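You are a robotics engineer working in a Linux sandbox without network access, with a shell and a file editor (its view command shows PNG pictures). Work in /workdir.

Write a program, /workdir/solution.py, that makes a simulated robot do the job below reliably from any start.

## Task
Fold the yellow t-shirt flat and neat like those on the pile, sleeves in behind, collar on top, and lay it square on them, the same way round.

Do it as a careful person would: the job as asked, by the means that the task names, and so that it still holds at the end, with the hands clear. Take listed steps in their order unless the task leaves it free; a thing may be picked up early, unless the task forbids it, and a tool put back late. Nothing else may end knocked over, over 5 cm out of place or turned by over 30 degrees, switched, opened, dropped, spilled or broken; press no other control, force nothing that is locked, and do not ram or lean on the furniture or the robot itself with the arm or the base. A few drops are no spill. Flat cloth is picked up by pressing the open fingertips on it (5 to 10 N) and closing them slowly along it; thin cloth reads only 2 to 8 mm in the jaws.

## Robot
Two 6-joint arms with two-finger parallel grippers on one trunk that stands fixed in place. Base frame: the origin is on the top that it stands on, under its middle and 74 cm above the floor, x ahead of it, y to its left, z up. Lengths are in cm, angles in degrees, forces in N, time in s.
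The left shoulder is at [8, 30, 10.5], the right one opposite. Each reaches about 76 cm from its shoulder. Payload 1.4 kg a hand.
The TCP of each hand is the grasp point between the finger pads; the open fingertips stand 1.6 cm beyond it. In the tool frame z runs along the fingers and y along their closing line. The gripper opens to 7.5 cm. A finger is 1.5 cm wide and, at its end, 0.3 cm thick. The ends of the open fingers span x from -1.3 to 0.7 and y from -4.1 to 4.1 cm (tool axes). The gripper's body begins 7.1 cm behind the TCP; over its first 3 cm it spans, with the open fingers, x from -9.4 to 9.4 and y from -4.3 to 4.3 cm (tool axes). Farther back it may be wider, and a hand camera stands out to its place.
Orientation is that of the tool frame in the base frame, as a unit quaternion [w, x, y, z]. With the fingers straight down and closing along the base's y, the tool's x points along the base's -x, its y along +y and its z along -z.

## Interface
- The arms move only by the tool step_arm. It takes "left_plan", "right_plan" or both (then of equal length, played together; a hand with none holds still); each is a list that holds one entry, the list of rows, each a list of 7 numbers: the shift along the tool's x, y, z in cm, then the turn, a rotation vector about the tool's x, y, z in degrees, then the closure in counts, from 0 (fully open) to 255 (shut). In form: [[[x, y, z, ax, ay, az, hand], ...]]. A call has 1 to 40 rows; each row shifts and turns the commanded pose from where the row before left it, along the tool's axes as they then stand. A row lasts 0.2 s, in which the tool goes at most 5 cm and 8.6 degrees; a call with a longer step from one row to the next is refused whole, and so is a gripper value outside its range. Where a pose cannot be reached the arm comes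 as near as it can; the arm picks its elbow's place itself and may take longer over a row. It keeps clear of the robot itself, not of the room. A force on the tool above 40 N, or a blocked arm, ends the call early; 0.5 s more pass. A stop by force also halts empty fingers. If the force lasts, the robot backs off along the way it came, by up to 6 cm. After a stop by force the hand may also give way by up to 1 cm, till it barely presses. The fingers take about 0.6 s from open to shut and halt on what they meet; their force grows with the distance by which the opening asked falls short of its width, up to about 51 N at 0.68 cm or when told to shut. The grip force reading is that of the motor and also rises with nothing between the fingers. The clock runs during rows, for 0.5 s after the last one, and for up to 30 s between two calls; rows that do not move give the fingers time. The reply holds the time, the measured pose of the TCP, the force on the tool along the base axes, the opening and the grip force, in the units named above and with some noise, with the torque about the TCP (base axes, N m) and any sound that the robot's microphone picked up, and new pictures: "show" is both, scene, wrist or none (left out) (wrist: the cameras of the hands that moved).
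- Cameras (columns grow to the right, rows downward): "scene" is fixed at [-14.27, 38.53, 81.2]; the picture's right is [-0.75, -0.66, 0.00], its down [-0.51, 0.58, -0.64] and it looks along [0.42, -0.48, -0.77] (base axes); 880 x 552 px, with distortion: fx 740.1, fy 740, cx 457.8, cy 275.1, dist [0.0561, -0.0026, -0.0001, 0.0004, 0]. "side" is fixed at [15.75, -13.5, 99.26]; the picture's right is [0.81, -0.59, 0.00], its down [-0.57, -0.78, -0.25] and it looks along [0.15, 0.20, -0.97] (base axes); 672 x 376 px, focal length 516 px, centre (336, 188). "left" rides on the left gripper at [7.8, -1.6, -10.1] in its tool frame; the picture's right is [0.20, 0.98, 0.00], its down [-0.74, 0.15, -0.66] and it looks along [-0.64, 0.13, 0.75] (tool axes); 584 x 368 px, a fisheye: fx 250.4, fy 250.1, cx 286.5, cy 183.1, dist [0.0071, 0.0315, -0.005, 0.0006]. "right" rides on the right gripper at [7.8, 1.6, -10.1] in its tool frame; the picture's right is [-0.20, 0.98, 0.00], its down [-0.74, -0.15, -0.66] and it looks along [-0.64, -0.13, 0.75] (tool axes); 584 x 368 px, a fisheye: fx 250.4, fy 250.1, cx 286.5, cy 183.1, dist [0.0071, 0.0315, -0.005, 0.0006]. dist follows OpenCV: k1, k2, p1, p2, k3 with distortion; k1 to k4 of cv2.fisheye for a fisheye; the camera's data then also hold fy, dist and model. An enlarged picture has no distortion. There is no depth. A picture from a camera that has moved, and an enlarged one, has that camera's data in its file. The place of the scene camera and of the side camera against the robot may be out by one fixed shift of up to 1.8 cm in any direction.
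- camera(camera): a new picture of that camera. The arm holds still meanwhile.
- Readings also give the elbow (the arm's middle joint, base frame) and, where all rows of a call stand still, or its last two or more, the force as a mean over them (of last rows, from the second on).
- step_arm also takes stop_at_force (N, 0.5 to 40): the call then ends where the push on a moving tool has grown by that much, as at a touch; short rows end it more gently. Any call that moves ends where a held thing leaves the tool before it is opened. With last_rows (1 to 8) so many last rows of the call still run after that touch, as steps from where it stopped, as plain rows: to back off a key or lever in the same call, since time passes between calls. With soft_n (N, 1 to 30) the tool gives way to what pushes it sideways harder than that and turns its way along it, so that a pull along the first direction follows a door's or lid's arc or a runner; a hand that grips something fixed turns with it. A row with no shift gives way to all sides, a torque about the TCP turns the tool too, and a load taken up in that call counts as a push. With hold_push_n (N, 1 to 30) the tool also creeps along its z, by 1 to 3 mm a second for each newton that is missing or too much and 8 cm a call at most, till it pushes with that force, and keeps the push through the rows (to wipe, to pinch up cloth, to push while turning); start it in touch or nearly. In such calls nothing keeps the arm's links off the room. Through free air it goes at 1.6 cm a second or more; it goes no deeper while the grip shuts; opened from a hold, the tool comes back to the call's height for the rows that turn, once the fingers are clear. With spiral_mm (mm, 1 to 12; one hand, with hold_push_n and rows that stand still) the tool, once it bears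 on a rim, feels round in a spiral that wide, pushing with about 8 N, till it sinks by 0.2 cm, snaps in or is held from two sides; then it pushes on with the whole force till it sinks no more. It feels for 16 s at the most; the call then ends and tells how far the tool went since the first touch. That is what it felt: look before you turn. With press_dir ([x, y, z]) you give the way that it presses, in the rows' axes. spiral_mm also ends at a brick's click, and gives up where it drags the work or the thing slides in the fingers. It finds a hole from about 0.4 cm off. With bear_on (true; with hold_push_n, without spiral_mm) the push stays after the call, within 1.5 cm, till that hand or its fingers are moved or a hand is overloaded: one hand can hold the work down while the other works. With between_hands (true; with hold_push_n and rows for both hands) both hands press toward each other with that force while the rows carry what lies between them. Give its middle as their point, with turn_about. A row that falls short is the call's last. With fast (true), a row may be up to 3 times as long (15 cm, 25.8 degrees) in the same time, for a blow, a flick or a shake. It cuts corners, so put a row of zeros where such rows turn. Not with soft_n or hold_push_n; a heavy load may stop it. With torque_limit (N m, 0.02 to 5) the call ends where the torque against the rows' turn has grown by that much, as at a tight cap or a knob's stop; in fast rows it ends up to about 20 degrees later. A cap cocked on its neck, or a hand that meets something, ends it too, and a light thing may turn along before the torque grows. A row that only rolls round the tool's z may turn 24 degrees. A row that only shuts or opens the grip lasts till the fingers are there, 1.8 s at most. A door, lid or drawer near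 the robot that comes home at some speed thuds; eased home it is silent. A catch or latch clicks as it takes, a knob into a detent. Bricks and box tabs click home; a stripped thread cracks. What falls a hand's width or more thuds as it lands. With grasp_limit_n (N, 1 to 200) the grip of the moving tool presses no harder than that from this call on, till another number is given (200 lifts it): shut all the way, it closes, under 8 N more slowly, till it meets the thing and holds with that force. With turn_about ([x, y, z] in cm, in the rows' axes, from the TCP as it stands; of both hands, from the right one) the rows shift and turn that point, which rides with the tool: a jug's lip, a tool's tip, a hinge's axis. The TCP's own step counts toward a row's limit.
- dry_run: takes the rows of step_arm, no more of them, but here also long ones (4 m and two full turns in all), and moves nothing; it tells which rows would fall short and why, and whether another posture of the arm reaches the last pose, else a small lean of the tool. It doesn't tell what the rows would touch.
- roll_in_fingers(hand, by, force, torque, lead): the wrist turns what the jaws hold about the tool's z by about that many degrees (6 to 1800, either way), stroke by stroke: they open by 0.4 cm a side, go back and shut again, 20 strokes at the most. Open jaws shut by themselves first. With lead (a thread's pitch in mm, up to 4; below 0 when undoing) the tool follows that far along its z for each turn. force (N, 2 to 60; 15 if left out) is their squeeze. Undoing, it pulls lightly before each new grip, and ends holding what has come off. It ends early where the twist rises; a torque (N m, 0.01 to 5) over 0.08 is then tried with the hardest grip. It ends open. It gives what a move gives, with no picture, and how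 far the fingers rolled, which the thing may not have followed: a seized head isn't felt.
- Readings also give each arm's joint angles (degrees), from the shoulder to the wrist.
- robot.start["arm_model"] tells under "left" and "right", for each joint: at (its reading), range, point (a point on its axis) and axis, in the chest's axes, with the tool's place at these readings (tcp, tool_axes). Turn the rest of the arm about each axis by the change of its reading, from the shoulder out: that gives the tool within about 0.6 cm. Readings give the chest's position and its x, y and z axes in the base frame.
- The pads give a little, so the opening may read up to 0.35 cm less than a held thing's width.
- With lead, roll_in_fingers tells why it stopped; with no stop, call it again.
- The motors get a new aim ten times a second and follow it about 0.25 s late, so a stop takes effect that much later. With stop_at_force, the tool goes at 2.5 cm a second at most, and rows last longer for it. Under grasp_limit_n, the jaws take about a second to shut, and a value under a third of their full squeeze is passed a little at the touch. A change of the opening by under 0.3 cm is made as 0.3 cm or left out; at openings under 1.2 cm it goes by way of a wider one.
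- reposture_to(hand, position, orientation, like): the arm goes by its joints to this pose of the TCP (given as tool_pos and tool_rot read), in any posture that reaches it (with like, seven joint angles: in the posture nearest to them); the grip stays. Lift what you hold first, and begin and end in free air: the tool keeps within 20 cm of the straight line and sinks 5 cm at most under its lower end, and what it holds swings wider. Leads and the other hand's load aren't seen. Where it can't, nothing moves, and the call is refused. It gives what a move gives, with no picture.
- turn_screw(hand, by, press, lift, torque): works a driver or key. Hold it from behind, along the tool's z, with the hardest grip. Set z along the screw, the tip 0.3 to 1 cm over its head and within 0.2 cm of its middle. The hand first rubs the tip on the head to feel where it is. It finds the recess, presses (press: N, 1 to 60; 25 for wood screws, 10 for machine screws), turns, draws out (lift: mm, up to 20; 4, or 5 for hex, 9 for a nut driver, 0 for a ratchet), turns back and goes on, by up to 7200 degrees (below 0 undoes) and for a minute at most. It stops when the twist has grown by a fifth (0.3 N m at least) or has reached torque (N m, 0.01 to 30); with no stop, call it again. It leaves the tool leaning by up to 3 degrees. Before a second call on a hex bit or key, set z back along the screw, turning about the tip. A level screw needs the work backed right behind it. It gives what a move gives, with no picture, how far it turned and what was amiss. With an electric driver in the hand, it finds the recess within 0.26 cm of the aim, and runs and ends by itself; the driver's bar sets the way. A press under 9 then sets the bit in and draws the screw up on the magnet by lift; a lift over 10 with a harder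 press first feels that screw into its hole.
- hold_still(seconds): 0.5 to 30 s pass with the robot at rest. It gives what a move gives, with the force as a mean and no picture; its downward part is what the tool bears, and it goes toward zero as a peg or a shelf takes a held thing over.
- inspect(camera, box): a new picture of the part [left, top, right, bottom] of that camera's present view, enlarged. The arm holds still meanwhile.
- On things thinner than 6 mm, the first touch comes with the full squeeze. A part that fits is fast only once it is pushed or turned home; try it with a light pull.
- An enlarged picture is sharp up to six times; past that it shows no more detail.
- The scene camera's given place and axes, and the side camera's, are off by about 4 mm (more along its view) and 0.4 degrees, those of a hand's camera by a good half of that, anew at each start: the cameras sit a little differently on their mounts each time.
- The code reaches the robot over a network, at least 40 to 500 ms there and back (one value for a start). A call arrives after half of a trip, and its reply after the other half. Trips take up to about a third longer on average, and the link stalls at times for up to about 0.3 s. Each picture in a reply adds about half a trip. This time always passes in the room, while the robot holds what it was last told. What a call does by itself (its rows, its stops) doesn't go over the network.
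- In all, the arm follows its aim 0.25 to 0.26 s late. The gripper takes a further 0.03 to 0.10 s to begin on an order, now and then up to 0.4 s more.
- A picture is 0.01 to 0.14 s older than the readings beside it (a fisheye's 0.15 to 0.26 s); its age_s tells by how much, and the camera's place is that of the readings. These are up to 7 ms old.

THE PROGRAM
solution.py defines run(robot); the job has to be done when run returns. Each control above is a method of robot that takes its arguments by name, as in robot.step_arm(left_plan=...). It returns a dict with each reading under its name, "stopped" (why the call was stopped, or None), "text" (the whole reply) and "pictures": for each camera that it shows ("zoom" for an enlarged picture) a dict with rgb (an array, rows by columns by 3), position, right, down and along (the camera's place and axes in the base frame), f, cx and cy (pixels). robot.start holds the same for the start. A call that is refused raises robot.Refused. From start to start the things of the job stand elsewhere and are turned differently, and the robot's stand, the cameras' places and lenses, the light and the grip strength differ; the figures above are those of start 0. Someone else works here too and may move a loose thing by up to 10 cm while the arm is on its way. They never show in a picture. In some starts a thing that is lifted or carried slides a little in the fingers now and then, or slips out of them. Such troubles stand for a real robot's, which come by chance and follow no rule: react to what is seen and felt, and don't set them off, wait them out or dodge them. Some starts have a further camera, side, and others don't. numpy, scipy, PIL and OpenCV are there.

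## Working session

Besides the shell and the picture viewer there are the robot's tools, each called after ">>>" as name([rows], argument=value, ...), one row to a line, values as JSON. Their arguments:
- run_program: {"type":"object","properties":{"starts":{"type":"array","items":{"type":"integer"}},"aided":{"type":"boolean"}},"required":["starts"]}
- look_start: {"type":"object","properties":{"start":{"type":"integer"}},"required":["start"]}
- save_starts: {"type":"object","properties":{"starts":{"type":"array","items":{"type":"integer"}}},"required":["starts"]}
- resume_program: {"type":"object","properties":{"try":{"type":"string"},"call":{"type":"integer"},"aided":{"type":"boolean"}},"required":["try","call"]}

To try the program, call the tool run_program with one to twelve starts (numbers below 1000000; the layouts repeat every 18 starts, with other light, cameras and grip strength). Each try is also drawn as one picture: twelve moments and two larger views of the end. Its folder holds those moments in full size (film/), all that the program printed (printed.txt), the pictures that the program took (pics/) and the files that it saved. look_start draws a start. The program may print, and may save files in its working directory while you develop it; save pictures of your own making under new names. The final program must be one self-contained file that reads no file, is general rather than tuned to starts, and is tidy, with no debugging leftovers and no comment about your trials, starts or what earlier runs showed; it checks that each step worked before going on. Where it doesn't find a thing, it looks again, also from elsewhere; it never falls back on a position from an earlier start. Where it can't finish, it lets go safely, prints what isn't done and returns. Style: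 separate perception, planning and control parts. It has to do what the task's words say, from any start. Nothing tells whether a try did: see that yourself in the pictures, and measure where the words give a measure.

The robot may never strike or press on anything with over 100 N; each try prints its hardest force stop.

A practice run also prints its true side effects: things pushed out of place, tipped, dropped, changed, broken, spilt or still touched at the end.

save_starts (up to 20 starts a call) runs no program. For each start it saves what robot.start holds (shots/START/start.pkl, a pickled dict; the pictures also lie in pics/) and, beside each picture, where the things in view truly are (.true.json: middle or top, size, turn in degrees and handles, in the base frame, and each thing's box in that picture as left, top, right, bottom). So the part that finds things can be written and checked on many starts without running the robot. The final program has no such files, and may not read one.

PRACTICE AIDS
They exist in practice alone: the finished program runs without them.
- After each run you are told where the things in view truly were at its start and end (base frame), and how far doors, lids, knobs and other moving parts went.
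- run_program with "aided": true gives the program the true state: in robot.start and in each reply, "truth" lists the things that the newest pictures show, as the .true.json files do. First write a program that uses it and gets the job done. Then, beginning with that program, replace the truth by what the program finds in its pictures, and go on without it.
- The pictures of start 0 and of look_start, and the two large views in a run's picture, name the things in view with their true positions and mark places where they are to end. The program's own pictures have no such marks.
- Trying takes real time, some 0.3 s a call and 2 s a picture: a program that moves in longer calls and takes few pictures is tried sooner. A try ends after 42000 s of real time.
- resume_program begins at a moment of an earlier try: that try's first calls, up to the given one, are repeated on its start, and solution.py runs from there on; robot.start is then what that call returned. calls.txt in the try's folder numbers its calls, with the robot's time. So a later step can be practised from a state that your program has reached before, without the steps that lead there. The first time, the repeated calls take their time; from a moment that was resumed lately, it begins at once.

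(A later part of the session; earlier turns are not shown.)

View /workdir/tmp/a.jpg

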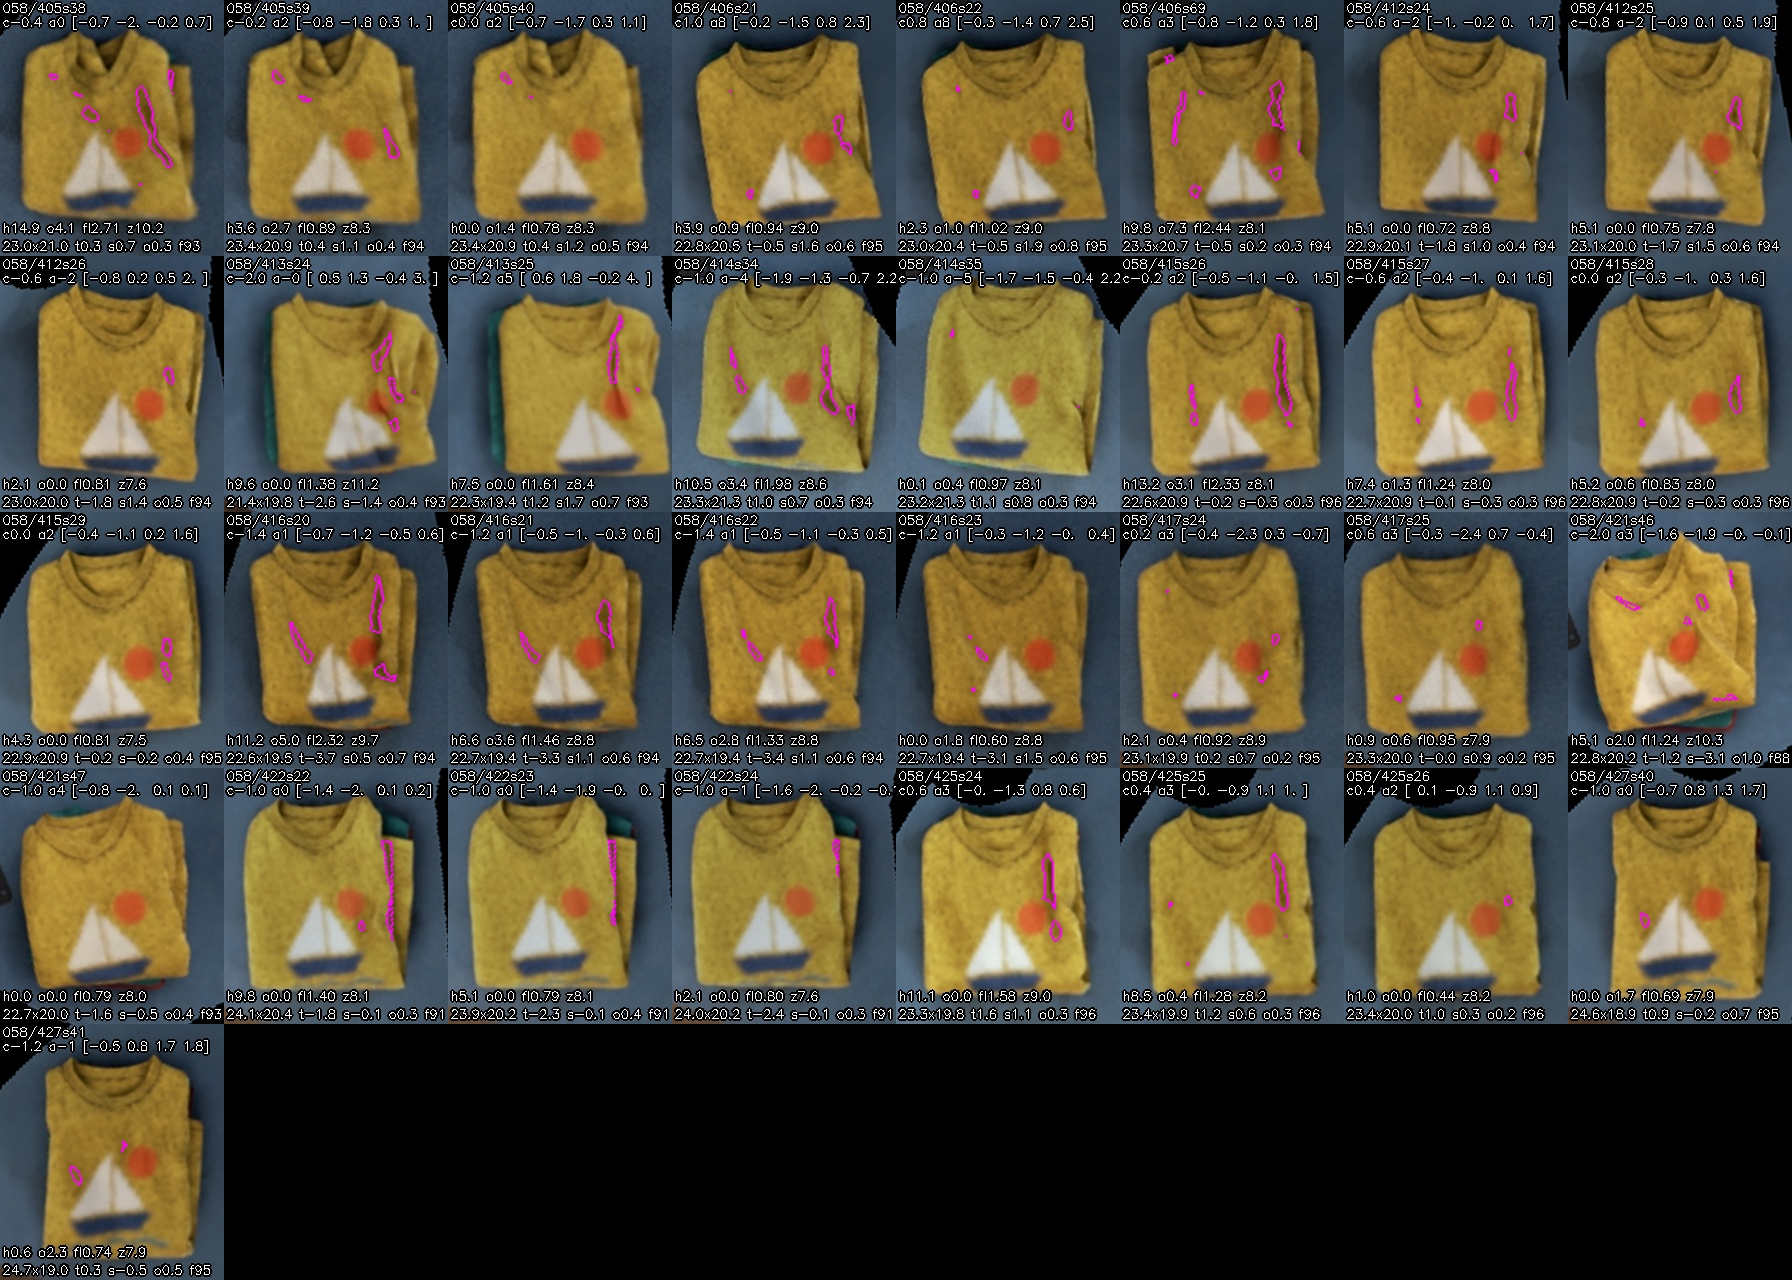

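```bash
cd /workdir && wc -l src/*.py && cat src/d_control.py
```

```text
   254 src/a_model.py
   437 src/b_percept.py
   726 src/c_plan.py
   640 src/d_control.py
    76 src/dev.py
  2133 total

# ======================================================================================
# Control
# ======================================================================================

ROW_SECONDS = 0.2
BOTH_LAYERS = 0.265  # The least opening of a hand that has pinched up front and back of the shirt.
ALL_LAYERS = 0.86  # The opening of a hand that holds the packet; the deeper its bite, the more it reads.


class Interrupted(Exception):
    """A motion ended early or a grip failed; the step has to be planned anew."""


class FellShort(Interrupted):
    """An arm could not follow its rows all the way."""


class Unfinished(Exception):
    """The job cannot be finished."""


class Arms:
    """Turns legs into rows for step_arm and keeps track of what was commanded."""

    def __init__(self, robot):
        self.robot, self.reading = robot, robot.start
        chest = np.array(robot.start["chest position"])
        self.chains = {hand: Chain(hand, robot.start["arm_model"][hand], chest) for hand in HANDS}
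        self.sent, self.aim, self.astray, self.reach = {}, {}, set(), np.inf
        for hand in HANDS:
            self._adopt(hand)

    def rot(self, hand):
        return matrix_of(self.reading[hand + "_tool_rot"])

    def tip(self, hand):
        return self.reading[hand + "_tool_pos"] + self.rot(hand) @ TIP_IN_TOOL

    def width(self, hand):
        return self.reading[hand + "_width"]

    def holds(self, hand):
        return self.aim[hand].gap == 0 and 0.08 < self.width(hand) < 3.5

    def balls(self):
        return np.concatenate([np.c_[chain.balls(self.tip(hand), self.rot(hand)), chain.radii]
                               for hand, chain in self.chains.items()])

    def _adopt(self, hand):
        """Takes the measured pose as the commanded one, much as the robot does after a stop."""
        self.sent[hand] = np.array(self.reading[hand + "_tool_pos"]), self.rot(hand)
        self.aim[hand] = aim_at(self.chains[hand], self.tip(hand), self.rot(hand), self.width(hand) if self.width(hand) > 2.5 else 0.0)

    def realign(self, hand):
        """In free air: makes the robot's command for a hand that was stopped the same again as the one kept here."""
        pos, rot = self.sent[hand]
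        try:
            self.reading = self.robot.reposture_to(hand=hand, position=pos.tolist(), like=list(self.reading[hand + "_joint angles"]),
                                                   orientation=np.roll(Rotation.from_matrix(rot).as_quat(), 1).tolist())
            self.astray.discard(hand)
            log("NOTE realigned", hand, self.tip(hand) - self.aim[hand].pos)  # dev
        except self.robot.Refused:
            self._adopt(hand)

    def _between(self, hand, leg, shares):
        return between(self.chains[hand], self.aim[hand].vector(), leg.aims.get(hand, self.aim[hand]).vector(), shares, leg.swing)

    def _row(self, hand, aim, rot):
        pos, before = self.sent[hand]
        spin = Rotation.from_matrix(before.T @ rot).as_rotvec(degrees=True)
        spin *= min(1.0, 25.0 / max(length(spin), 1e-9))
        rot = before @ Rotation.from_rotvec(spin, degrees=True).as_matrix()
        self.sent[hand] = aim[:3] - rot @ TIP_IN_TOOL, rot
        shift = before.T @ (self.sent[hand][0] - pos)
        return [round(float(v), 4) for v in (*shift, *spin)] + [int(np.clip(round(255 * (1 - aim[6] / FULL_GAP)), 0, 255))]

    def _rows(self, leg, hands):
        probe = np.linspace(0, 1, 17)
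        rows_needed = np.full(len(probe) - 1, leg.seconds / ROW_SECONDS / (len(probe) - 1))
        for hand in hands:
            aims = self._between(hand, leg, probe)
            rots = Rotation.from_matrix(orient(self.chains[hand], aims)[0])
            spin = np.degrees((rots[:-1].inv() * rots[1:]).magnitude()) / 20
            travel = length(np.diff(aims[:, :3], axis=0)) / (leg.speed * ROW_SECONDS)
            rows_needed = np.maximum(rows_needed, np.maximum(spin, travel))
        total = np.r_[0, np.cumsum(rows_needed)]
        shares = np.interp(np.linspace(0, total[-1], int(np.ceil(total[-1] - 1e-6)) + 1)[1:], total, probe)
        rows = {}
        for hand in hands:
            chain, aims = self.chains[hand], self._between(hand, leg, shares)
            rots = orient(chain, aims)[0]
            foremost = np.nan_to_num(chain.balls(aims[:, :3], rots)[..., 0] + chain.radii).max(1)
            if foremost.max() > self.reach + 0.5: log("NOTE held back", foremost.max() - self.reach - 0.5)  # dev
            aims[:, 0] -= np.maximum(foremost - self.reach - 0.5, 0)
            rows[hand] = [self._row(hand, aim, rot) for aim, rot in zip(aims, rots)]
            self.aim[hand] = leg.aims.get(hand, self.aim[hand])
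        return rows

    def move(self, *legs):
        hands = [hand for hand in HANDS if any(hand in leg.aims for leg in legs)]
        parts = [self._rows(leg, hands) for leg in legs]
        rows = {hand: [row for part in parts for row in part[hand]] for hand in hands}
        for first in range(0, len(rows[hands[0]]), 40):
            plans = {hand + "_plan": [rows[hand][first:first + 40]] for hand in hands}
            steps = np.array(list(plans.values()))
            fast = bool(length(steps[..., :3]).max() > 4.95 or length(steps[..., 3:6]).max() > 8.5)
            t0, s0 = time.time(), self.reading["time"]  # dev
            try:
                self.reading = self.robot.step_arm(fast=fast, **plans)
            except self.robot.Refused as refusal:
                self.reading = {**self.reading, "stopped": f"refused: {refusal}"}
            log(f"t={self.reading['time']} rows {steps.shape[2]} sim {self.reading['time']-s0:.1f} real {time.time()-t0:.0f}", self.reading["stopped"] or "", *[l for l in self.reading["text"].split("\n") if not l.startswith(("left_", "right_", "chest", "time")) and "joints allow" not in l])  # dev
            for h in hands: log("   ", h, "aim", self.aim[h].vector(), "err", self.tip(h) - self.aim[h].pos, "w", self.width(h), "F", self.reading[h + "_wrist_force"])  # dev
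            log_truth(self.reading)  # dev
            stop = self.reading["stopped"]
            if stop or "out of reach" in self.reading["text"]:
                self.astray.update(hands)
                for hand in hands:
                    self._adopt(hand)
                raise Interrupted(stop) if stop and "near the robot's body" not in stop else FellShort("a pose was out of reach")


class Eyes:
    """Takes pictures. Plan views come from the fixed cameras, the steepest first."""

    def __init__(self, robot, arms):
        self.robot, self.arms = robot, arms
        views = {name: View(picture) for name, picture in robot.start["pictures"].items() if name not in HANDS}
        self.shifts = {name: camera_shift(views[name]) for name in sorted(views, key=lambda name: views[name].axes[2, 2])}
        self.fixed = [View(robot.start["pictures"][name], shift) for name, shift in self.shifts.items()]
        self.on_hands = {hand: self.view(hand).moved(arms.tip(hand), arms.rot(hand).T, 0.0) for hand in HANDS}

    def view(self, camera):
        reply = self.robot.camera(camera=camera)
        log_truth(reply); log_picture(camera, reply)  # dev
        view = View(reply["pictures"][camera], self.shifts.get(camera, 0.0))
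        if camera in HANDS:
            view.block(self.arms.tip(camera) + (SHUT_FINGERS - TIP_IN_TOOL) @ self.arms.rot(camera).T)
        return view

    def plan(self, z):
        return PlanView([self.view(camera) for camera in self.shifts], self.arms.balls(), z)


class Moves:
    """The motions that the job is made of."""

    def __init__(self, arms, eyes, postures):
        self.arms, self.eyes, self.postures = arms, eyes, postures
        self.resting, self.released, self.thin_grips = postures.resting(eyes.fixed), [], 0
        log("NOTE resting", [aim.pos for aim in self.resting.values()])  # dev

    def _releasing(self, hands, drift=(0.0, 0.0)):
        """Legs that open the hands and raise them, drifting off the cloth and, if they are close together, apart."""
        line = (self.arms.aim["left"].pos - self.arms.aim["right"].pos)[:2]
        apart = 0.6 * unit(line) * (length(line) < 22)

        def shifted(times, up):
            return {hand: aim.to(aim.pos + times * at_height(drift + SIDE[hand] * apart, 0.6) + up * UP, gap=max(aim.gap, 3.5))
                    for hand, aim in self.arms.aim.items() if hand in hands}

        return [Leg(shifted(1, 0), seconds=0.4), Leg(shifted(2, 1)), Leg(self.postures.near(shifted(2, 6)), 30)]

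    def travel(self, aims, before=(), after=()):
        """Takes the empty hands through free air to the aims, with other legs before and after; tries again where they fall short."""
        for _ in range(3):
            starts = dict(self.arms.aim)
            for leg in before:
                starts.update(leg.aims)
            try:
                return self.arms.move(*before, *self.postures.route(starts, aims), *after)
            except FellShort:
                before = self._releasing(aims)
        raise Interrupted("a hand does not get where it should")

    def rest(self, hands=HANDS, before=()):
        """Takes the hands aside, out of the cameras' way."""
        aims = {hand: self.resting[hand] for hand in hands}
        if before or any(length(self.arms.aim[hand].vector() - aims[hand].vector()) > 0 for hand in hands):
            self.travel(aims, before)
        for hand in hands:
            if hand in self.arms.astray or length(self.arms.tip(hand) - aims[hand].pos) > 2.2:
                self.arms.realign(hand)

    def look_from(self, aims):
        (hand,) = aims
        self.travel(aims, after=[Leg(aims, seconds=0.4)])
        return self.eyes.view(hand)

    def _check_grip(self, hands):
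        if not all(self.arms.holds(hand) for hand in hands):
            raise Interrupted("a hand holds no cloth")

    def _track(self, frame, outline, part, shift):
        """The shirt's frame as it lies now, judged by a part of its rim that should have moved by about this shift."""
        plan = self.eyes.plan(outline.z)
        if on_grid(grown(plan.seen, -1.5), outline.rim[part] + shift).sum() * RIM_STEP < 25:
            log("NOTE blind")  # dev
            return Frame(frame.origin + shift, frame.angle)
        now = find_shirt(plan, self.postures.site.table)
        found = now and follow(frame, outline, part, now, shift)
        keep(plan, now, text="track " + (f"{found.origin - frame.origin} {found.angle - frame.angle:.1f} for {shift}" if found else "lost"))  # dev
        if not found:
            raise Interrupted("the shirt has been moved")
        return found

    def _approach(self, aims, clear):
        """Brings the open hands just above the aims."""
        high = {hand: aim.raised(clear) for hand, aim in aims.items()}
        self.travel(self.postures.splayed(high)[1] if len(high) == 2 else high,
                    after=[Leg({hand: aim.raised(2.5) for hand, aim in aims.items()}, 25)])

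    def _pinch(self, aims, clear=7.0):
        """Presses the open fingertips on the cloth, closes them along it and lifts it a little."""
        self._approach(aims, clear)
        down = {hand: self.postures.pressing(hand, aim) for hand, aim in aims.items()}
        shut = {hand: aim.to(gap=0.0) for hand, aim in down.items()}
        try:
            self.arms.move(Leg(down, seconds=0.8), Leg(down), Leg(shut), Leg(shut),
                           Leg({hand: aim.raised(3.0, gap=0.0) for hand, aim in aims.items()}, seconds=0.4))
        except Interrupted as stop:
            for hand in aims:
                if hand in str(stop) and "force" in str(stop):
                    self.postures.ease[hand] = min(self.postures.ease[hand] + 0.4, 0.8)
            raise
        self._check_grip(aims)

    def _let_go(self, hands, drift=(0.0, 0.0)):
        self.released = [self.arms.aim[hand].pos[:2] for hand in hands]
        self.rest(hands, self._releasing(hands, drift))

    def drag_out(self, aims):
        """Lets the shirt hang from one hand and lays it down at full length."""
        self._pinch(aims, 12.0)
        (hand,) = aims
        side, chain, site = SIDE[hand], self.arms.chains[hand], self.postures.site

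        def at(y, z):
            place = np.array([site.centre[0] - 3, y, z])
            return {hand: Aim(place, chain.bearing(place))}

        start, end = np.clip([-side * 19, side * 23], site.lane[0] + 2, site.lane[1] - 2)
        self.arms.move(Leg(at(0.5 * aims[hand].pos[1], 35)), Leg(at(start, 57)), Leg(at(start, 50)), Leg(at(start, 57)),
                       Leg(at(end - side * 8, 18), 35), Leg(at(end, 3), 35))
        self._check_grip(aims)
        self._let_go(aims)

    def _stretch(self, aims, taut):
        """Takes the shirt in both hands, lifts it and, unless it lay taut between them, moves them apart until it pulls.

        Returns a function that gives the aims of the hands, so far apart, at any x and z."""
        self._pinch(aims)
        if taut and min(map(self.arms.width, HANDS)) < BOTH_LAYERS:
            self.thin_grips += 1
            raise Interrupted("a hand holds only one layer")
        line = aims["left"].pos - aims["right"].pos
        turn = wrapped(90 - angle_of(line))
        yaws = {hand: aim.yaw + turn for hand, aim in aims.items()}
        swing = at_height(turned(line[:2], 0.2 * turn) - line[:2], 0.0) / 2
        lifted = {hand: aim.to(aim.pos + 12 * UP + SIDE[hand] * (swing - unit(line)), gap=0.0) for hand, aim in aims.items()}
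        span, spare = length(line) - 2, -3.0 if taut else 3.0
        legs = [Leg(self.postures.near(lifted)), Leg(self.postures.abreast(span, spare, yaws, 33, 41))]
        while True:
            span += 5
            self.arms.move(*legs, Leg(self.postures.abreast(span, spare, yaws, 33, 41)))
            self._check_grip(HANDS)
            reached, legs = self.arms.tip("left")[1] - self.arms.tip("right")[1], []
            if span - reached > 3 or span > 54:
                return partial(self.postures.abreast, reached - 0.3 * (span - reached), spare, yaws)
            if taut:
                return partial(self.postures.abreast, span, spare, yaws)

    def spread(self, aims, taut=False):
        """Shakes the shirt out between both hands and draws it over the table's edge toward the robot."""
        hands_at, site = self._stretch(aims, taut), self.postures.site
        out = min(site.front + 7.5, site.reach - 2.5)
        path = 2 * [(33, 33, 45), (33, 42, 45)] + [(out, 38, 35), (out, 31, 25), (out - 22, 15, 30), (19, 4, 25), (15, 1.5, 15)]
        self.arms.move(*(Leg(hands_at(x, z), speed) for x, z, speed in path))
        self._check_grip(HANDS)
        self._let_go(HANDS, (-0.8, 0.0))

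    def flip(self, flip, outline, frame):
        """Takes an edge of the shirt in both hands and lays it over."""
< truncated lines 292-382 >
... self.arms = Arms(robot)
        self.eyes = Eyes(robot, self.arms)
        self.edges = find_table(self.eyes.plan(0.0))
        self.postures = Postures(self.arms.chains, Site(self.edges))
        self.moves = Moves(self.arms, self.eyes, self.postures)
        self.rng = np.random.default_rng(0)
        self.pile = self.lookout = self.correction = self.direction = self.packet = self.turnover = None
        self.trim = np.zeros(3)  # Shift and turn, in the pile's frame, against the errors of earlier lays.
        self.fold_trims = {side: np.zeros(2) for side in (1, -1)}  # The same for the ends of either side's first fold.
        self.steps_left = self.MOST_STEPS
        self.repeats = self.misses = self.stalls = self.wear = self.restarts = self.fetches = 0

    def work(self):
        step = self.survey
        step = first_step(self) or step  # dev
        while step:
            if self.steps_left == 0:
                raise Unfinished("the shirt did not come to lie neatly on the pile")
            self.steps_left -= 1
            log("STEP", step.__name__, self.arms.reading["time"]); check_cap(self, step)  # dev
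            try:
                following, self.misses = step(), 0
            except Interrupted:
                log("TROUBLE", sys.exc_info()[1])  # dev
                self.moves.put_down()
                following, self.misses = step, self.misses + 1
            step, self.repeats = following, self.repeats + 1 if following == step else 0

    def _note_pile(self, frame):
        self.pile = Slab(frame.origin, frame.angle)
        self.postures.site = Site(self.edges, self.pile)
        self.arms.reach = self.postures.site.reach

    def _sight_pile(self, guess):
        """Looks for the pile with the hands' cameras, first at a rough placing of it, till one has it in full view."""
        sweep = [Frame(self.arms.chains[hand].foot + 17 * heading(SIDE[hand] * bearing), SIDE[hand] * bearing)
                 for bearing in (55, 15, 100, -30) for hand in HANDS]
        tries = 0
        while guess or sweep:
            guess = guess or sweep.pop(0)
            self.lookout = self.postures.lookout(self.eyes.on_hands, Slab(guess.origin, guess.angle))
            view = self.moves.look_from(self.lookout)
            plan = PlanView([view], [], PILE_RIM_HEIGHT)
            found = find_pile(plan)
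            if found: keep_pile(plan, found)  # dev
            if found and found.fit.mean() > 0.4 and on_grid(plan.seen, found.place(FOLDED.points)).mean() > 0.95 - 0.1 * tries:
                return view, found
            guess, tries = (found, tries + 1) if tries < 3 else (None, 0)
        raise Unfinished("the pile was not found")

    def _locate_pile(self, guess):
        """Notes where the pile lies for the fingers, and how the view of it from the lookout has to be corrected."""
        view, found = self._sight_pile(guess)
        self._note_pile(found)
        for _ in range(2):
            guess = self.pile
            plan = PlanView([self.moves.look_from(self.postures.close_look(guess, PILE_RIM_HEIGHT))], [], PILE_RIM_HEIGHT)
            self._note_pile(relocate(guess, pile_outline(plan)) or guess)
            keep_pile(plan, self.pile)  # dev
            if length(self.pile.middle() - guess.middle()) < 2:
                break
        self.correction = camera_error(view, self.pile)
        log("NOTE correction", self.correction)  # dev
        self.moves.rest()

    def _find_shirt(self, z):
        """The shirt's outline. Where the fixed cameras show too little of it, the hands' cameras look too."""
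        site, plan = self.postures.site, self.eyes.plan(z)
        outline = find_shirt(plan, site.table)
        places = [self.pile.middle(), site.centre, site.centre + [-5, 35], site.centre - [5, 35]]
        while places and (outline is None or outline.sure.mean() < 0.6):
            if outline:
                places.sort(key=lambda place: length(outline.rim[~outline.sure] - place).mean())
            plan.add(self.moves.look_from(self.postures.lookout(self.eyes.on_hands, self.pile.moved(places.pop(0), 90.0))), [])
            self.moves.rest()
            outline = find_shirt(plan, site.table)
        if outline is None or outline.sure.sum() < 20:
            raise Unfinished("the yellow shirt was not found on the table")
        self.plan = plan  # dev
        return outline

    def _sight_packet(self, guess):
        """The packet, located in the same way as the pile, if it lies near this guess; else None."""
        for _ in range(2):
            plan = PlanView([self.moves.look_from(self.postures.close_look(guess, PACKET_RIM_HEIGHT))], [], PACKET_RIM_HEIGHT)
            found = relocate(guess, find_shirt(plan, guess.outside(GRID) < 10))
            keep(plan, find_shirt(plan, guess.outside(GRID) < 10), slab=found, text="close", also=guess, box=around(np.clip(guess.middle(), (-1, -66), (46, 66)))); local_truth()  # dev
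            if found is None or length(found.middle() - guess.middle()) < 3:
                break
            guess = found
        return found

    def _passes(self, flaw):
        """Whether to go on with work of this flaw. The demand eases with each new beginning, and ends when no other is possible."""
        log("NOTE flaw", round(float(flaw), 2))  # dev
        return flaw <= (1 + 0.15 * self.restarts if self.steps_left > 14 else 3)

    def _begin_anew(self):
        self.restarts, self.wear = self.restarts + 1, np.inf
        self.moves.rest()
        return self.open_up

    def _drag_out(self, aims):
        self.moves.drag_out(aims)
        self.stalls = self.wear = 0

    def _shove(self, stages, staying=None):
        """Slides the shirt on the table by the hands' aims before and after, if there are any. Tells whether that was done."""
        if not stages or self.repeats > 5:
            return False
        self.moves.shove(*({hand: self.postures.pressing(hand, aim) for hand, aim in aims.items()} for aims in stages))
        self.direction += np.mean([end.yaw - stages[0][hand].yaw for hand, end in stages[1].items()])
        if staying not in stages[0]:
            self.moves.rest(list(stages[0]))
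        return True

    def survey(self):
        """Finds the table's edges and the pile."""
        self.moves.rest()
        self.edges = find_table(self.eyes.plan(0.0))
        self._locate_pile(find_pile(self.eyes.plan(PILE_RIM_HEIGHT))
                          or find_pile(PlanView([self.eyes.view(hand) for hand in HANDS], [], PILE_RIM_HEIGHT)))
        log("site", self.postures.site.front, self.postures.site.lane, self.pile)  # dev
        return self.open_up

    def open_up(self):
        """One move toward a shirt that lies open. The last one lays it face down, with its near side folded onto its back."""
        outline = self._find_shirt(0.4)
        site, match, depth = self.postures.site, recognise(outline), min(3.0 + self.misses, 5.0)
        note = f" {match and round(match.score)} A{area_of(outline.mask):.0f} P{area_of(outline.printed):.0f} w{self.wear} t{self.arms.reading['time']:.0f}"  # dev
        line = open_fold_line(outline, match, site, self.fold_trims) if match and self.misses < 3 and self.wear < self.MOST_WEAR + 4 else None
        inset = min(1.9 + 0.5 * max(self.misses, self.moves.thin_grips), 2.9)
        aims = line is not None and self.postures.share(line_grasps(line, inset))
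        if aims:
            keep(self.plan, outline, match, line_grasps(line, inset), "fold" + note)  # dev
            across = (aims["left"].pos - aims["right"].pos)[:2]
            flap_ahead = (line[0] - match.place(OPEN.middle)) @ turned(across, -90) > 0
            self.moves.spread(aims, taut=True)
            self.direction, self.stalls, self.wear = 90.0 * np.sign(across @ heading(match.angle)), 0, self.wear + 2
            return self.fold_far_side if flap_ahead and print_area(outline, match) > 2.5 else self.open_up
        self.stalls, choices = self.stalls + 1 if match else 0, []
        if self.wear >= self.MOST_WEAR:
            self.moves.released = []
        if match:
            pick = sleeve_grasps if self.wear >= self.MOST_WEAR else side_grasps if self.stalls % 3 else shoulder_grasps
            choices = pick(outline, match, site, depth)
        tag = pick.__name__[:-7] if choices else "corner"  # dev
        chance = partial(self.rng.normal, 0, np.clip(0.5 * (self.repeats - 7), 0.5, 4))
        choices += corner_grasps(outline, site, self.moves.released, depth, chance)
        possible = list(itertools.islice(filter(None, map(self.postures.share, choices)), max(self.misses, 1)))
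        aims = possible[-1] if possible else plan_fetch(self.postures, outline, self.pile)
        if not aims:
            raise Unfinished("the yellow shirt lies out of reach")
        keep(self.plan, outline, match, [Grasp(a.pos[:2], a.yaw + 90, a.gap) for a in aims.values()], tag + note)  # dev
        if len(aims) == 2:
            self.moves.spread(aims)
            self.wear += 3 if match else 1
        else:
            self._drag_out(aims)
        return self.open_up

    def fold_far_side(self):
        """Folds the far side and sleeve onto the shirt's back, which leaves a strip."""
        outline = self._find_shirt(0.4)
        match = recognise(outline)
        keep(self.plan, outline, match, text="first")  # dev
        if not match or abs(wrapped(match.angle - self.direction)) > 30 or print_area(outline, match) > 2.5:
            return self.open_up
        errors, flaw = near_side_faults(outline, match, self.postures.site)
        if self.repeats == 0:
            self.fold_trims[far_side(match)] = np.clip(self.fold_trims[far_side(match)] - 0.6 * errors, -1.5, 1.5)
        if not self._passes(flaw):
            return self.open_up
        goal = place_for_side_flip(match, self.postures.site)
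        log("NOTE tip", match.place(np.array(SLEEVE_TIP) * [1, far_side(match)]), match.angle, goal)  # dev
        if goal:
            return self.fold_far_side if self._shove(plan_slide(self.postures, match, goal, 6.0)) else self.open_up
        flip = self.misses < 3 and self._passes(far_side_flaw(match)) and plan_side_flip(self.postures, outline, match)
        if not flip:
            return self.open_up
        self.moves.flip(flip, outline, match)
        return self.fold_hem

    def fold_hem(self):
        """Folds the strip's hem onto its shoulders, which leaves a packet."""
        outline = self._find_shirt(1.0)
        strip = fit_slab(outline, self.direction)
        keep(self.plan, outline, slab=strip, text="strip")  # dev
        if self.misses > 3 or not self._passes(strip.flaw(SHIRT_LENGTH, PACKET_WIDTH, self.postures.site.fold_shift())):
            return self._begin_anew()
        flip = plan_hem_flip(self.postures, outline, strip)
        if flip:
            self.moves.flip(flip, outline, strip)
            return self.check_packet
        goal = place_for_hem_flip(self.postures, outline, strip)
        return self.fold_hem if self._shove(goal and plan_slide(self.postures, strip, goal, 4.0)) else self._begin_anew()

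    def check_packet(self):
        """Checks the packet's shape, and looks at the pile again, since it may have been moved."""
        self.moves.rest()
        outline = self._find_shirt(PACKET_RIM_HEIGHT)
        self.packet = fit_slab(outline, self.direction)
        keep(self.plan, outline, slab=self.packet, text="packet")  # dev
        if self.pile.outside(self.packet.middle()) < 0:
            return self.check_pile
        flaw = self.packet.flaw(PACKET_LENGTH, PACKET_WIDTH, self.postures.site.fold_shift())
        if not self._passes(flaw) or print_area(outline, self.packet) > 20:
            return self._begin_anew()
        self._locate_pile(self.pile)
        self.turnover = plan_turnover(self.postures, self.trim[0], self.trim[2])
        if self.turnover is None:
            raise Unfinished("the shirt is folded, but there is no room beside the pile to turn it onto it")
        log("NOTE turnover", (self.turnover.roll, self.turnover.slant, self.turnover.skew, self.turnover.offset))  # dev
        return self.carry

    def carry(self):
        """Slides the packet beside the pile, turns it face up and lays it on the pile."""
        packet = self.packet if self.repeats == 0 else self.misses < 3 and self._sight_packet(self.packet)
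        if not packet:
            return self.check_packet
        berth, self.packet, self.direction = self.turnover.berth(packet), packet, packet.angle
        log("NOTE berth", berth.local(packet.middle()) - [packet.length / 2, 0], wrapped(packet.angle - berth.angle))  # dev
        if self.repeats and berth.distance(packet) < 1.4 + 0.3 * self.repeats:
            self._note_pile(self.moves.turn_over(self.turnover, packet, self.trim[1]))
            return self.check_pile
        self.packet, stages = plan_carry(self.postures, packet, berth)
        return self.carry if self._shove(stages, self.turnover.hand) else self._begin_anew()

    def check_pile(self):
        """Smooths the shirt on the pile, checks that it lies neat and square, and takes it off again if not. None ends the job."""
        view = self.moves.look_from(self.lookout).corrected(self.correction)
        plan = PlanView([view], [], PILE_HEIGHT + PACKET_RIM_HEIGHT)
        outline = find_shirt(plan, self.pile.outside(GRID) < 16, folded=True)
        if outline is None:
            return self._begin_anew()
        self._note_pile(moved_pile(PlanView([view], [], PILE_RIM_HEIGHT), self.pile) or self.pile)
        laid = fit_slab(outline, self.pile.angle)
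        creases = find_creases(plan, outline, laid)
        flaw = laid_flaw(plan, outline, creases, laid, self.pile)
        keep_laid(plan, outline, laid, self.pile); log("NOTE edges", self.pile.edge_errors(outline.rim), "creases", area_of(creases), "flaw", round(flaw, 2)); peek(self.moves, *self.lookout, "laid")  # dev
        strokes = self.pile.distance(laid) < 3.3 and plan_strokes(self.postures, laid, creases, self.repeats)
        if strokes:
            self.moves.stroke(strokes)
            return self.check_pile
        if flaw <= min(1 + 0.1 * self.fetches, 1.2):
            return None
        aims = self.steps_left > 45 and plan_fetch(self.postures, outline, self.pile)
        if not aims:
            raise Unfinished("the shirt lies on the pile, but not neat and square")
        if self.misses == 0:
            error = np.r_[self.pile.local(laid.middle()) - FOLDED.middle, wrapped(laid.angle - self.pile.angle)]
            self.trim, self.fetches = np.clip(self.trim - 0.5 * error, (-2, -2, -6), (2, 2, 6)), self.fetches + 1
        check_cap(self, self.open_up, 0)  # dev
        self._drag_out(aims)
        return self.open_up


def run(robot):
    cv2.setNumThreads(1)
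    log_truth(robot.start)  # dev
    job = Job(robot)
    try:
        job.work()
    except Unfinished as reason:
        print(f"Not done: {reason}.")
        job.moves.put_down()
```

```bash
cd /workdir && tail -40 runs/058_start413/log.txt; grep -n TROUBLE runs/058_start422/log.txt runs/058_start421/log.txt
```

```text
== h 3 stands tip [23.3 54.1  9.6] 0.77
t=314.9 rows 4 sim 2.6 real 42 
    left aim [ 21.4  59.6   7.1  32.7  43.3 -21.6   0. ] err [-0.3  0.1 -0.3] w 0.77 F [0.4, -3.8, -1.1]
      truth [[18.4, 47.0, 5.1], [14.7, 54.5, 5.2], [25.2, 51.6, 5.4], [22.5, 58.9, 7.8]] neck [16.5, 50.8, 4.8] open 0.21 top 15.2
      truth [[18.4, 47.0, 5.1], [14.6, 54.5, 5.2], [25.2, 51.6, 5.4], [22.5, 58.9, 7.9]] neck [16.4, 50.8, 4.8] open 0.21 top 15.3
      picture 52 left t=None
== h 4 down tip [21.  59.7  6.8] 0.77
      picture 53 left t=None
NOTE slide 0.0
t=319.7 rows 11 sim 4.8 real 60 
    left aim [13.2 66.  13.  24.2 31.4  2.6  3. ] err [0.2 0.1 0.2] w 3.02 F [-0.3, 4.4, 1.8]
      truth [[18.4, 47.0, 5.1], [14.5, 55.6, 4.5], [25.2, 51.7, 5.4], [22.2, 60.3, 5.2]] neck [16.3, 50.8, 4.9] open 0.25 top 11.2
STEP check_pile 319.7
t=322.4 rows 8 sim 2.7 real 2 
    left aim [ 25.7  62.3  34.2 147.7  30.   30.    0. ] err [ 0.  -0.2 -0.8] w 0.0 F [-0.4, 0.9, -1.7]
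      picture 54 left t=None
   slab [12.3 55.1] 21.9 laid [0.  2.1] 0 P42 21.4x19.8 tp-2.6 sk-1.4 ov0.4 f0.93 c-2.0
== s24 laid [0.  2.1] 0 P42 []
   ON PILE [[2.8, -4.5], [2.4, 4.9], [10.9, -2.7], [11.3, 6.4], [2.3, -0.2]] {'centre': [25.4, 56.6, 5.7], 'corners': [[13.9, 61.2, 5.0], [20.4, 44.3, 6.3], [36.8, 52.5, 4.6], [28.3, 67.0, 9.9]], 'top_z': 11.2, 'lies_open': 0.25}
NOTE edges [ 0.5  1.3 -0.4  3. ] creases 9.625 flaw 1.38
      picture 55 left t=None
== h 5 laid tip [25.7 62.1 33.4] 0.0
t=333.2 rows 40 sim 10.8 real 62 
    left aim [ 27.4  71.8  12.5 111.6   0.    0.    4.5] err [ 0.2 -0.5 -3.9] w 4.52 F [3.9, 6.7, 2.1]
      truth [[18.4, 47.0, 5.1], [14.4, 55.8, 4.5], [25.2, 51.8, 5.4], [22.2, 60.3, 5.2]] neck [16.2, 51.1, 5.0] open 0.26 top 8.4
t=334.4 rows 1 sim 1.2 real 15 
    left aim [ 27.4  71.8  12.5 111.6   0.    0.    4.5] err [ 0.4  0.2 -1.6] w 4.52 F [1.4, 1.6, -0.2]
STEP check_pile 334.4
t=336.8 rows 6 sim 2.4 real 2 
    left aim [ 25.7  62.3  34.2 147.7  30.   30.    0. ] err [-0.2 -0.3 -0. ] w 0.0 F [0.7, 0.4, 1.4]
      picture 56 left t=None
   slab [12.2 54.5] 26.2 laid [0.1 2.4] 5 P50 22.3x19.4 tp1.2 sk1.7 ov0.7 f0.93 c-1.2
== s25 laid [0.1 2.4] 5 P50 []
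   ON PILE [[2.8, -4.5], [2.4, 5.2], [10.9, -2.6], [11.3, 6.4], [2.3, 0.1]] {'centre': [25.4, 57.0, 5.5], 'corners': [[13.2, 60.3, 4.9], [19.3, 45.1, 5.3], [36.8, 52.6, 4.7], [29.5, 69.1, 7.9]], 'top_z': 8.4, 'lies_open': 0.26}
NOTE edges [ 0.6  1.8 -0.2  4. ] creases 7.5 flaw 1.59
      picture 57 left t=None
== h 6 laid tip [25.5 62.  34.1] 0.0
t=342.8 rows 16 sim 6.0 real 3 
    left aim [ 31.2  42.3  14.  -10.    0.    0.    4.5] err [-0.1  0.2 -0.1] w 4.46 F [-3.0, -0.9, -2.3]
    right aim [ 31.2 -42.3  14.   10.    0.    0.    4.5] err [ 0.2 -0.   0.6] w 4.54 F [0.7, 0.8, 1.4]
runs/058_start422/log.txt:100:TROUBLE a hand holds no cloth
runs/058_start422/log.txt:362:TROUBLE stopped in row 10 (left hand): the arm was blocked; the commanded pose is now the measured one
runs/058_start421/log.txt:400:TROUBLE a pose was out of reach
runs/058_start421/log.txt:441:TROUBLE a hand holds no cloth
runs/058_start421/log.txt:459:TROUBLE a pose was out of reach
runs/058_start421/log.txt:476:TROUBLE a pose was out of reach
runs/058_start421/log.txt:492:TROUBLE a pose was out of reach
```

```bash
cd /workdir && sed -n 288,385p src/d_control.py
```

```text
        self._check_grip(HANDS)
        self.rest(before=[Leg(opened, 10, 0.4), Leg(beyond, 10), Leg(self.postures.near({hand: aim.raised(7.0) for hand, aim in beyond.items()}), 30)])

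    def shove(self, starts, ends):
        """Slides the shirt along by pressing the open fingertips of one or both hands on it."""
        self._approach({hand: aim.raised(3.5) for hand, aim in starts.items()}, 7.0)
        turn = max(abs(end.yaw - starts[hand].yaw) for hand, end in ends.items())
        self.arms.move(Leg(starts, seconds=1.0))
        goals = {hand: self.arms.tip(hand) + end.pos - starts[hand].pos for hand, end in ends.items()}
        self.arms.move(Leg(ends, 12, max(turn / 50, 0.6)))
        ends = {hand: end.to(end.pos + at_height(np.clip(goals[hand] - self.arms.tip(hand), -3, 3), 0.0)) for hand, end in ends.items()}
        self.arms.move(Leg(ends, 6, 0.4), *(Leg({hand: end.to(goals[hand] + up * UP) for hand, end in ends.items()}, 20) for up in (1.0, 7.0)))

    def _feel_for_table(self, hand, aim):
        """Lowers the hand by little steps, and returns how far above this aim it meets the table."""
        for up in np.arange(1.4, -2.0, -0.6):
            self.arms.move(Leg({hand: aim.raised(up)}, 2.5))
            if self.arms.tip(hand)[2] - self.arms.aim[hand].pos[2] > 1.3:
                break
        return self.arms.tip(hand)[2] - aim.pos[2]

    def _scoop(self, turnover, packet):
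        """Slides a finger under the packet's outer side and takes it by all its layers. Returns how far above its aim it met the table."""
        hand, start = turnover.hand, turnover.scoop(packet)[0]
        self.travel({hand: start.raised(8.0)}, after=[Leg({hand: start.raised(3.0)}, 12)])
        log("NOTE packet", [*packet.origin, packet.angle, packet.length, packet.width, turnover.way]); peek(self, hand, "before")  # dev
        table = self._feel_for_table(hand, start)
        log("NOTE z0", table + 0.2)  # dev
        for deeper in (0.0, 2.0):
            _, inside, shut = turnover.scoop(packet, deeper)
            under = {hand: inside.raised(table + 0.2)}
            self.arms.move(Leg({hand: start.raised(table + 0.2)}, 4), Leg(under, 6), Leg(under), Leg({hand: shut}, seconds=0.8), Leg({hand: shut}))
            if self.arms.width(hand) > ALL_LAYERS - 0.15:
                break
            log("NOTE shallow", self.arms.width(hand))  # dev
            start = inside
        self._check_grip([hand])
        peek(self, hand, "shut")  # dev
        return table

    def turn_over(self, turnover, packet, aside):
        """Turns the packet over onto the pile, and returns where that now stands. A deeper bite leaves less cloth behind the hand."""
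        hand, arc = turnover.hand, partial(turnover.arc, packet, up=max(self._scoop(turnover, packet), 0))
        aside -= turnover.way * np.clip(11 * (self.arms.width(hand) - ALL_LAYERS), -1.6, 1.2)
        for aims in arc(aside)[1:3]:
            self.arms.move(*(Leg({hand: aim}, 11) for aim in aims))
            self._check_grip([hand])
            peek(self, hand, "stands" if aims[-1].pos[2] > 9 else "down")  # dev
        pile = self.postures.site.pile
        slide = turnover.way * pile_slide(PlanView([self.eyes.view(hand)], [], PILE_RIM_HEIGHT), pile, turnover.way)
        log("NOTE slide", slide)  # dev
        *_, lay, leave = arc(aside + slide)
        self.arms.move(Leg({hand: lay[-1].raised(0.3 * abs(slide))}, 6), *(Leg({hand: aim}, 11, 0.6) for aim in leave))
        self.released = []
        return Frame(pile.place([0, slide]), pile.angle)

    def stroke(self, stops):
        self.travel(stops[0], after=[Leg(stop, 14) for stop in stops[1:]])

    def put_down(self):
        """After a mishap: lays whatever hangs in the hands in the middle of the table, and clears them."""
        released = self.released
        for _ in range(3):
            try:
                held = [hand for hand in HANDS if self.arms.holds(hand) and self.arms.tip(hand)[2] > 7]
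                idle = [hand for hand in HANDS if hand not in held]
                if idle:
                    self._let_go(idle)
                    self.released = released
                if held:
                    centre = self.postures.site.centre
                    aims = {hand: Aim(at_height(centre + [-2, SIDE[hand] * 14], 4.0), SIDE[hand] * -20.0) for hand in held}
                    high = {hand: aim.to(at_height(aim.pos, max(self.arms.tip(hand)[2], 25.0))) for hand, aim in aims.items()}
                    self.arms.move(*self.postures.route(self.arms.aim, high), Leg(aims, 30))
                    self._let_go(held)
                return
            except Interrupted:
                continue


class Job:
    """The steps of the job. Each looks first, acts only if the shirt lies as it should, and returns the next step."""

    MOST_STEPS = 140
    MOST_WEAR = 15  # Spreading shifts the shirt's front and back against each other, until it hangs from one hand again.

    def __init__(self, robot):
        self.arms = Arms(robot)
        self.eyes = Eyes(robot, self.arms)
        self.edges = find_table(self.eyes.plan(0.0))
        self.postures = Postures(self.arms.chains, Site(self.edges))
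        self.moves = Moves(self.arms, self.eyes, self.postures)
        self.rng = np.random.default_rng(0)
        self.pile = self.lookout = self.correction = self.direction = self.packet = self.turnover = None
        self.trim = np.zeros(3)  # Shift and turn, in the pile's frame, against the errors of earlier lays.
        self.fold_trims = {side: np.zeros(2) for side in (1, -1)}  # The same for the ends of either side's first fold.
        self.steps_left = self.MOST_STEPS
        self.repeats = self.misses = self.stalls = self.wear = self.restarts = self.fetches = 0
```

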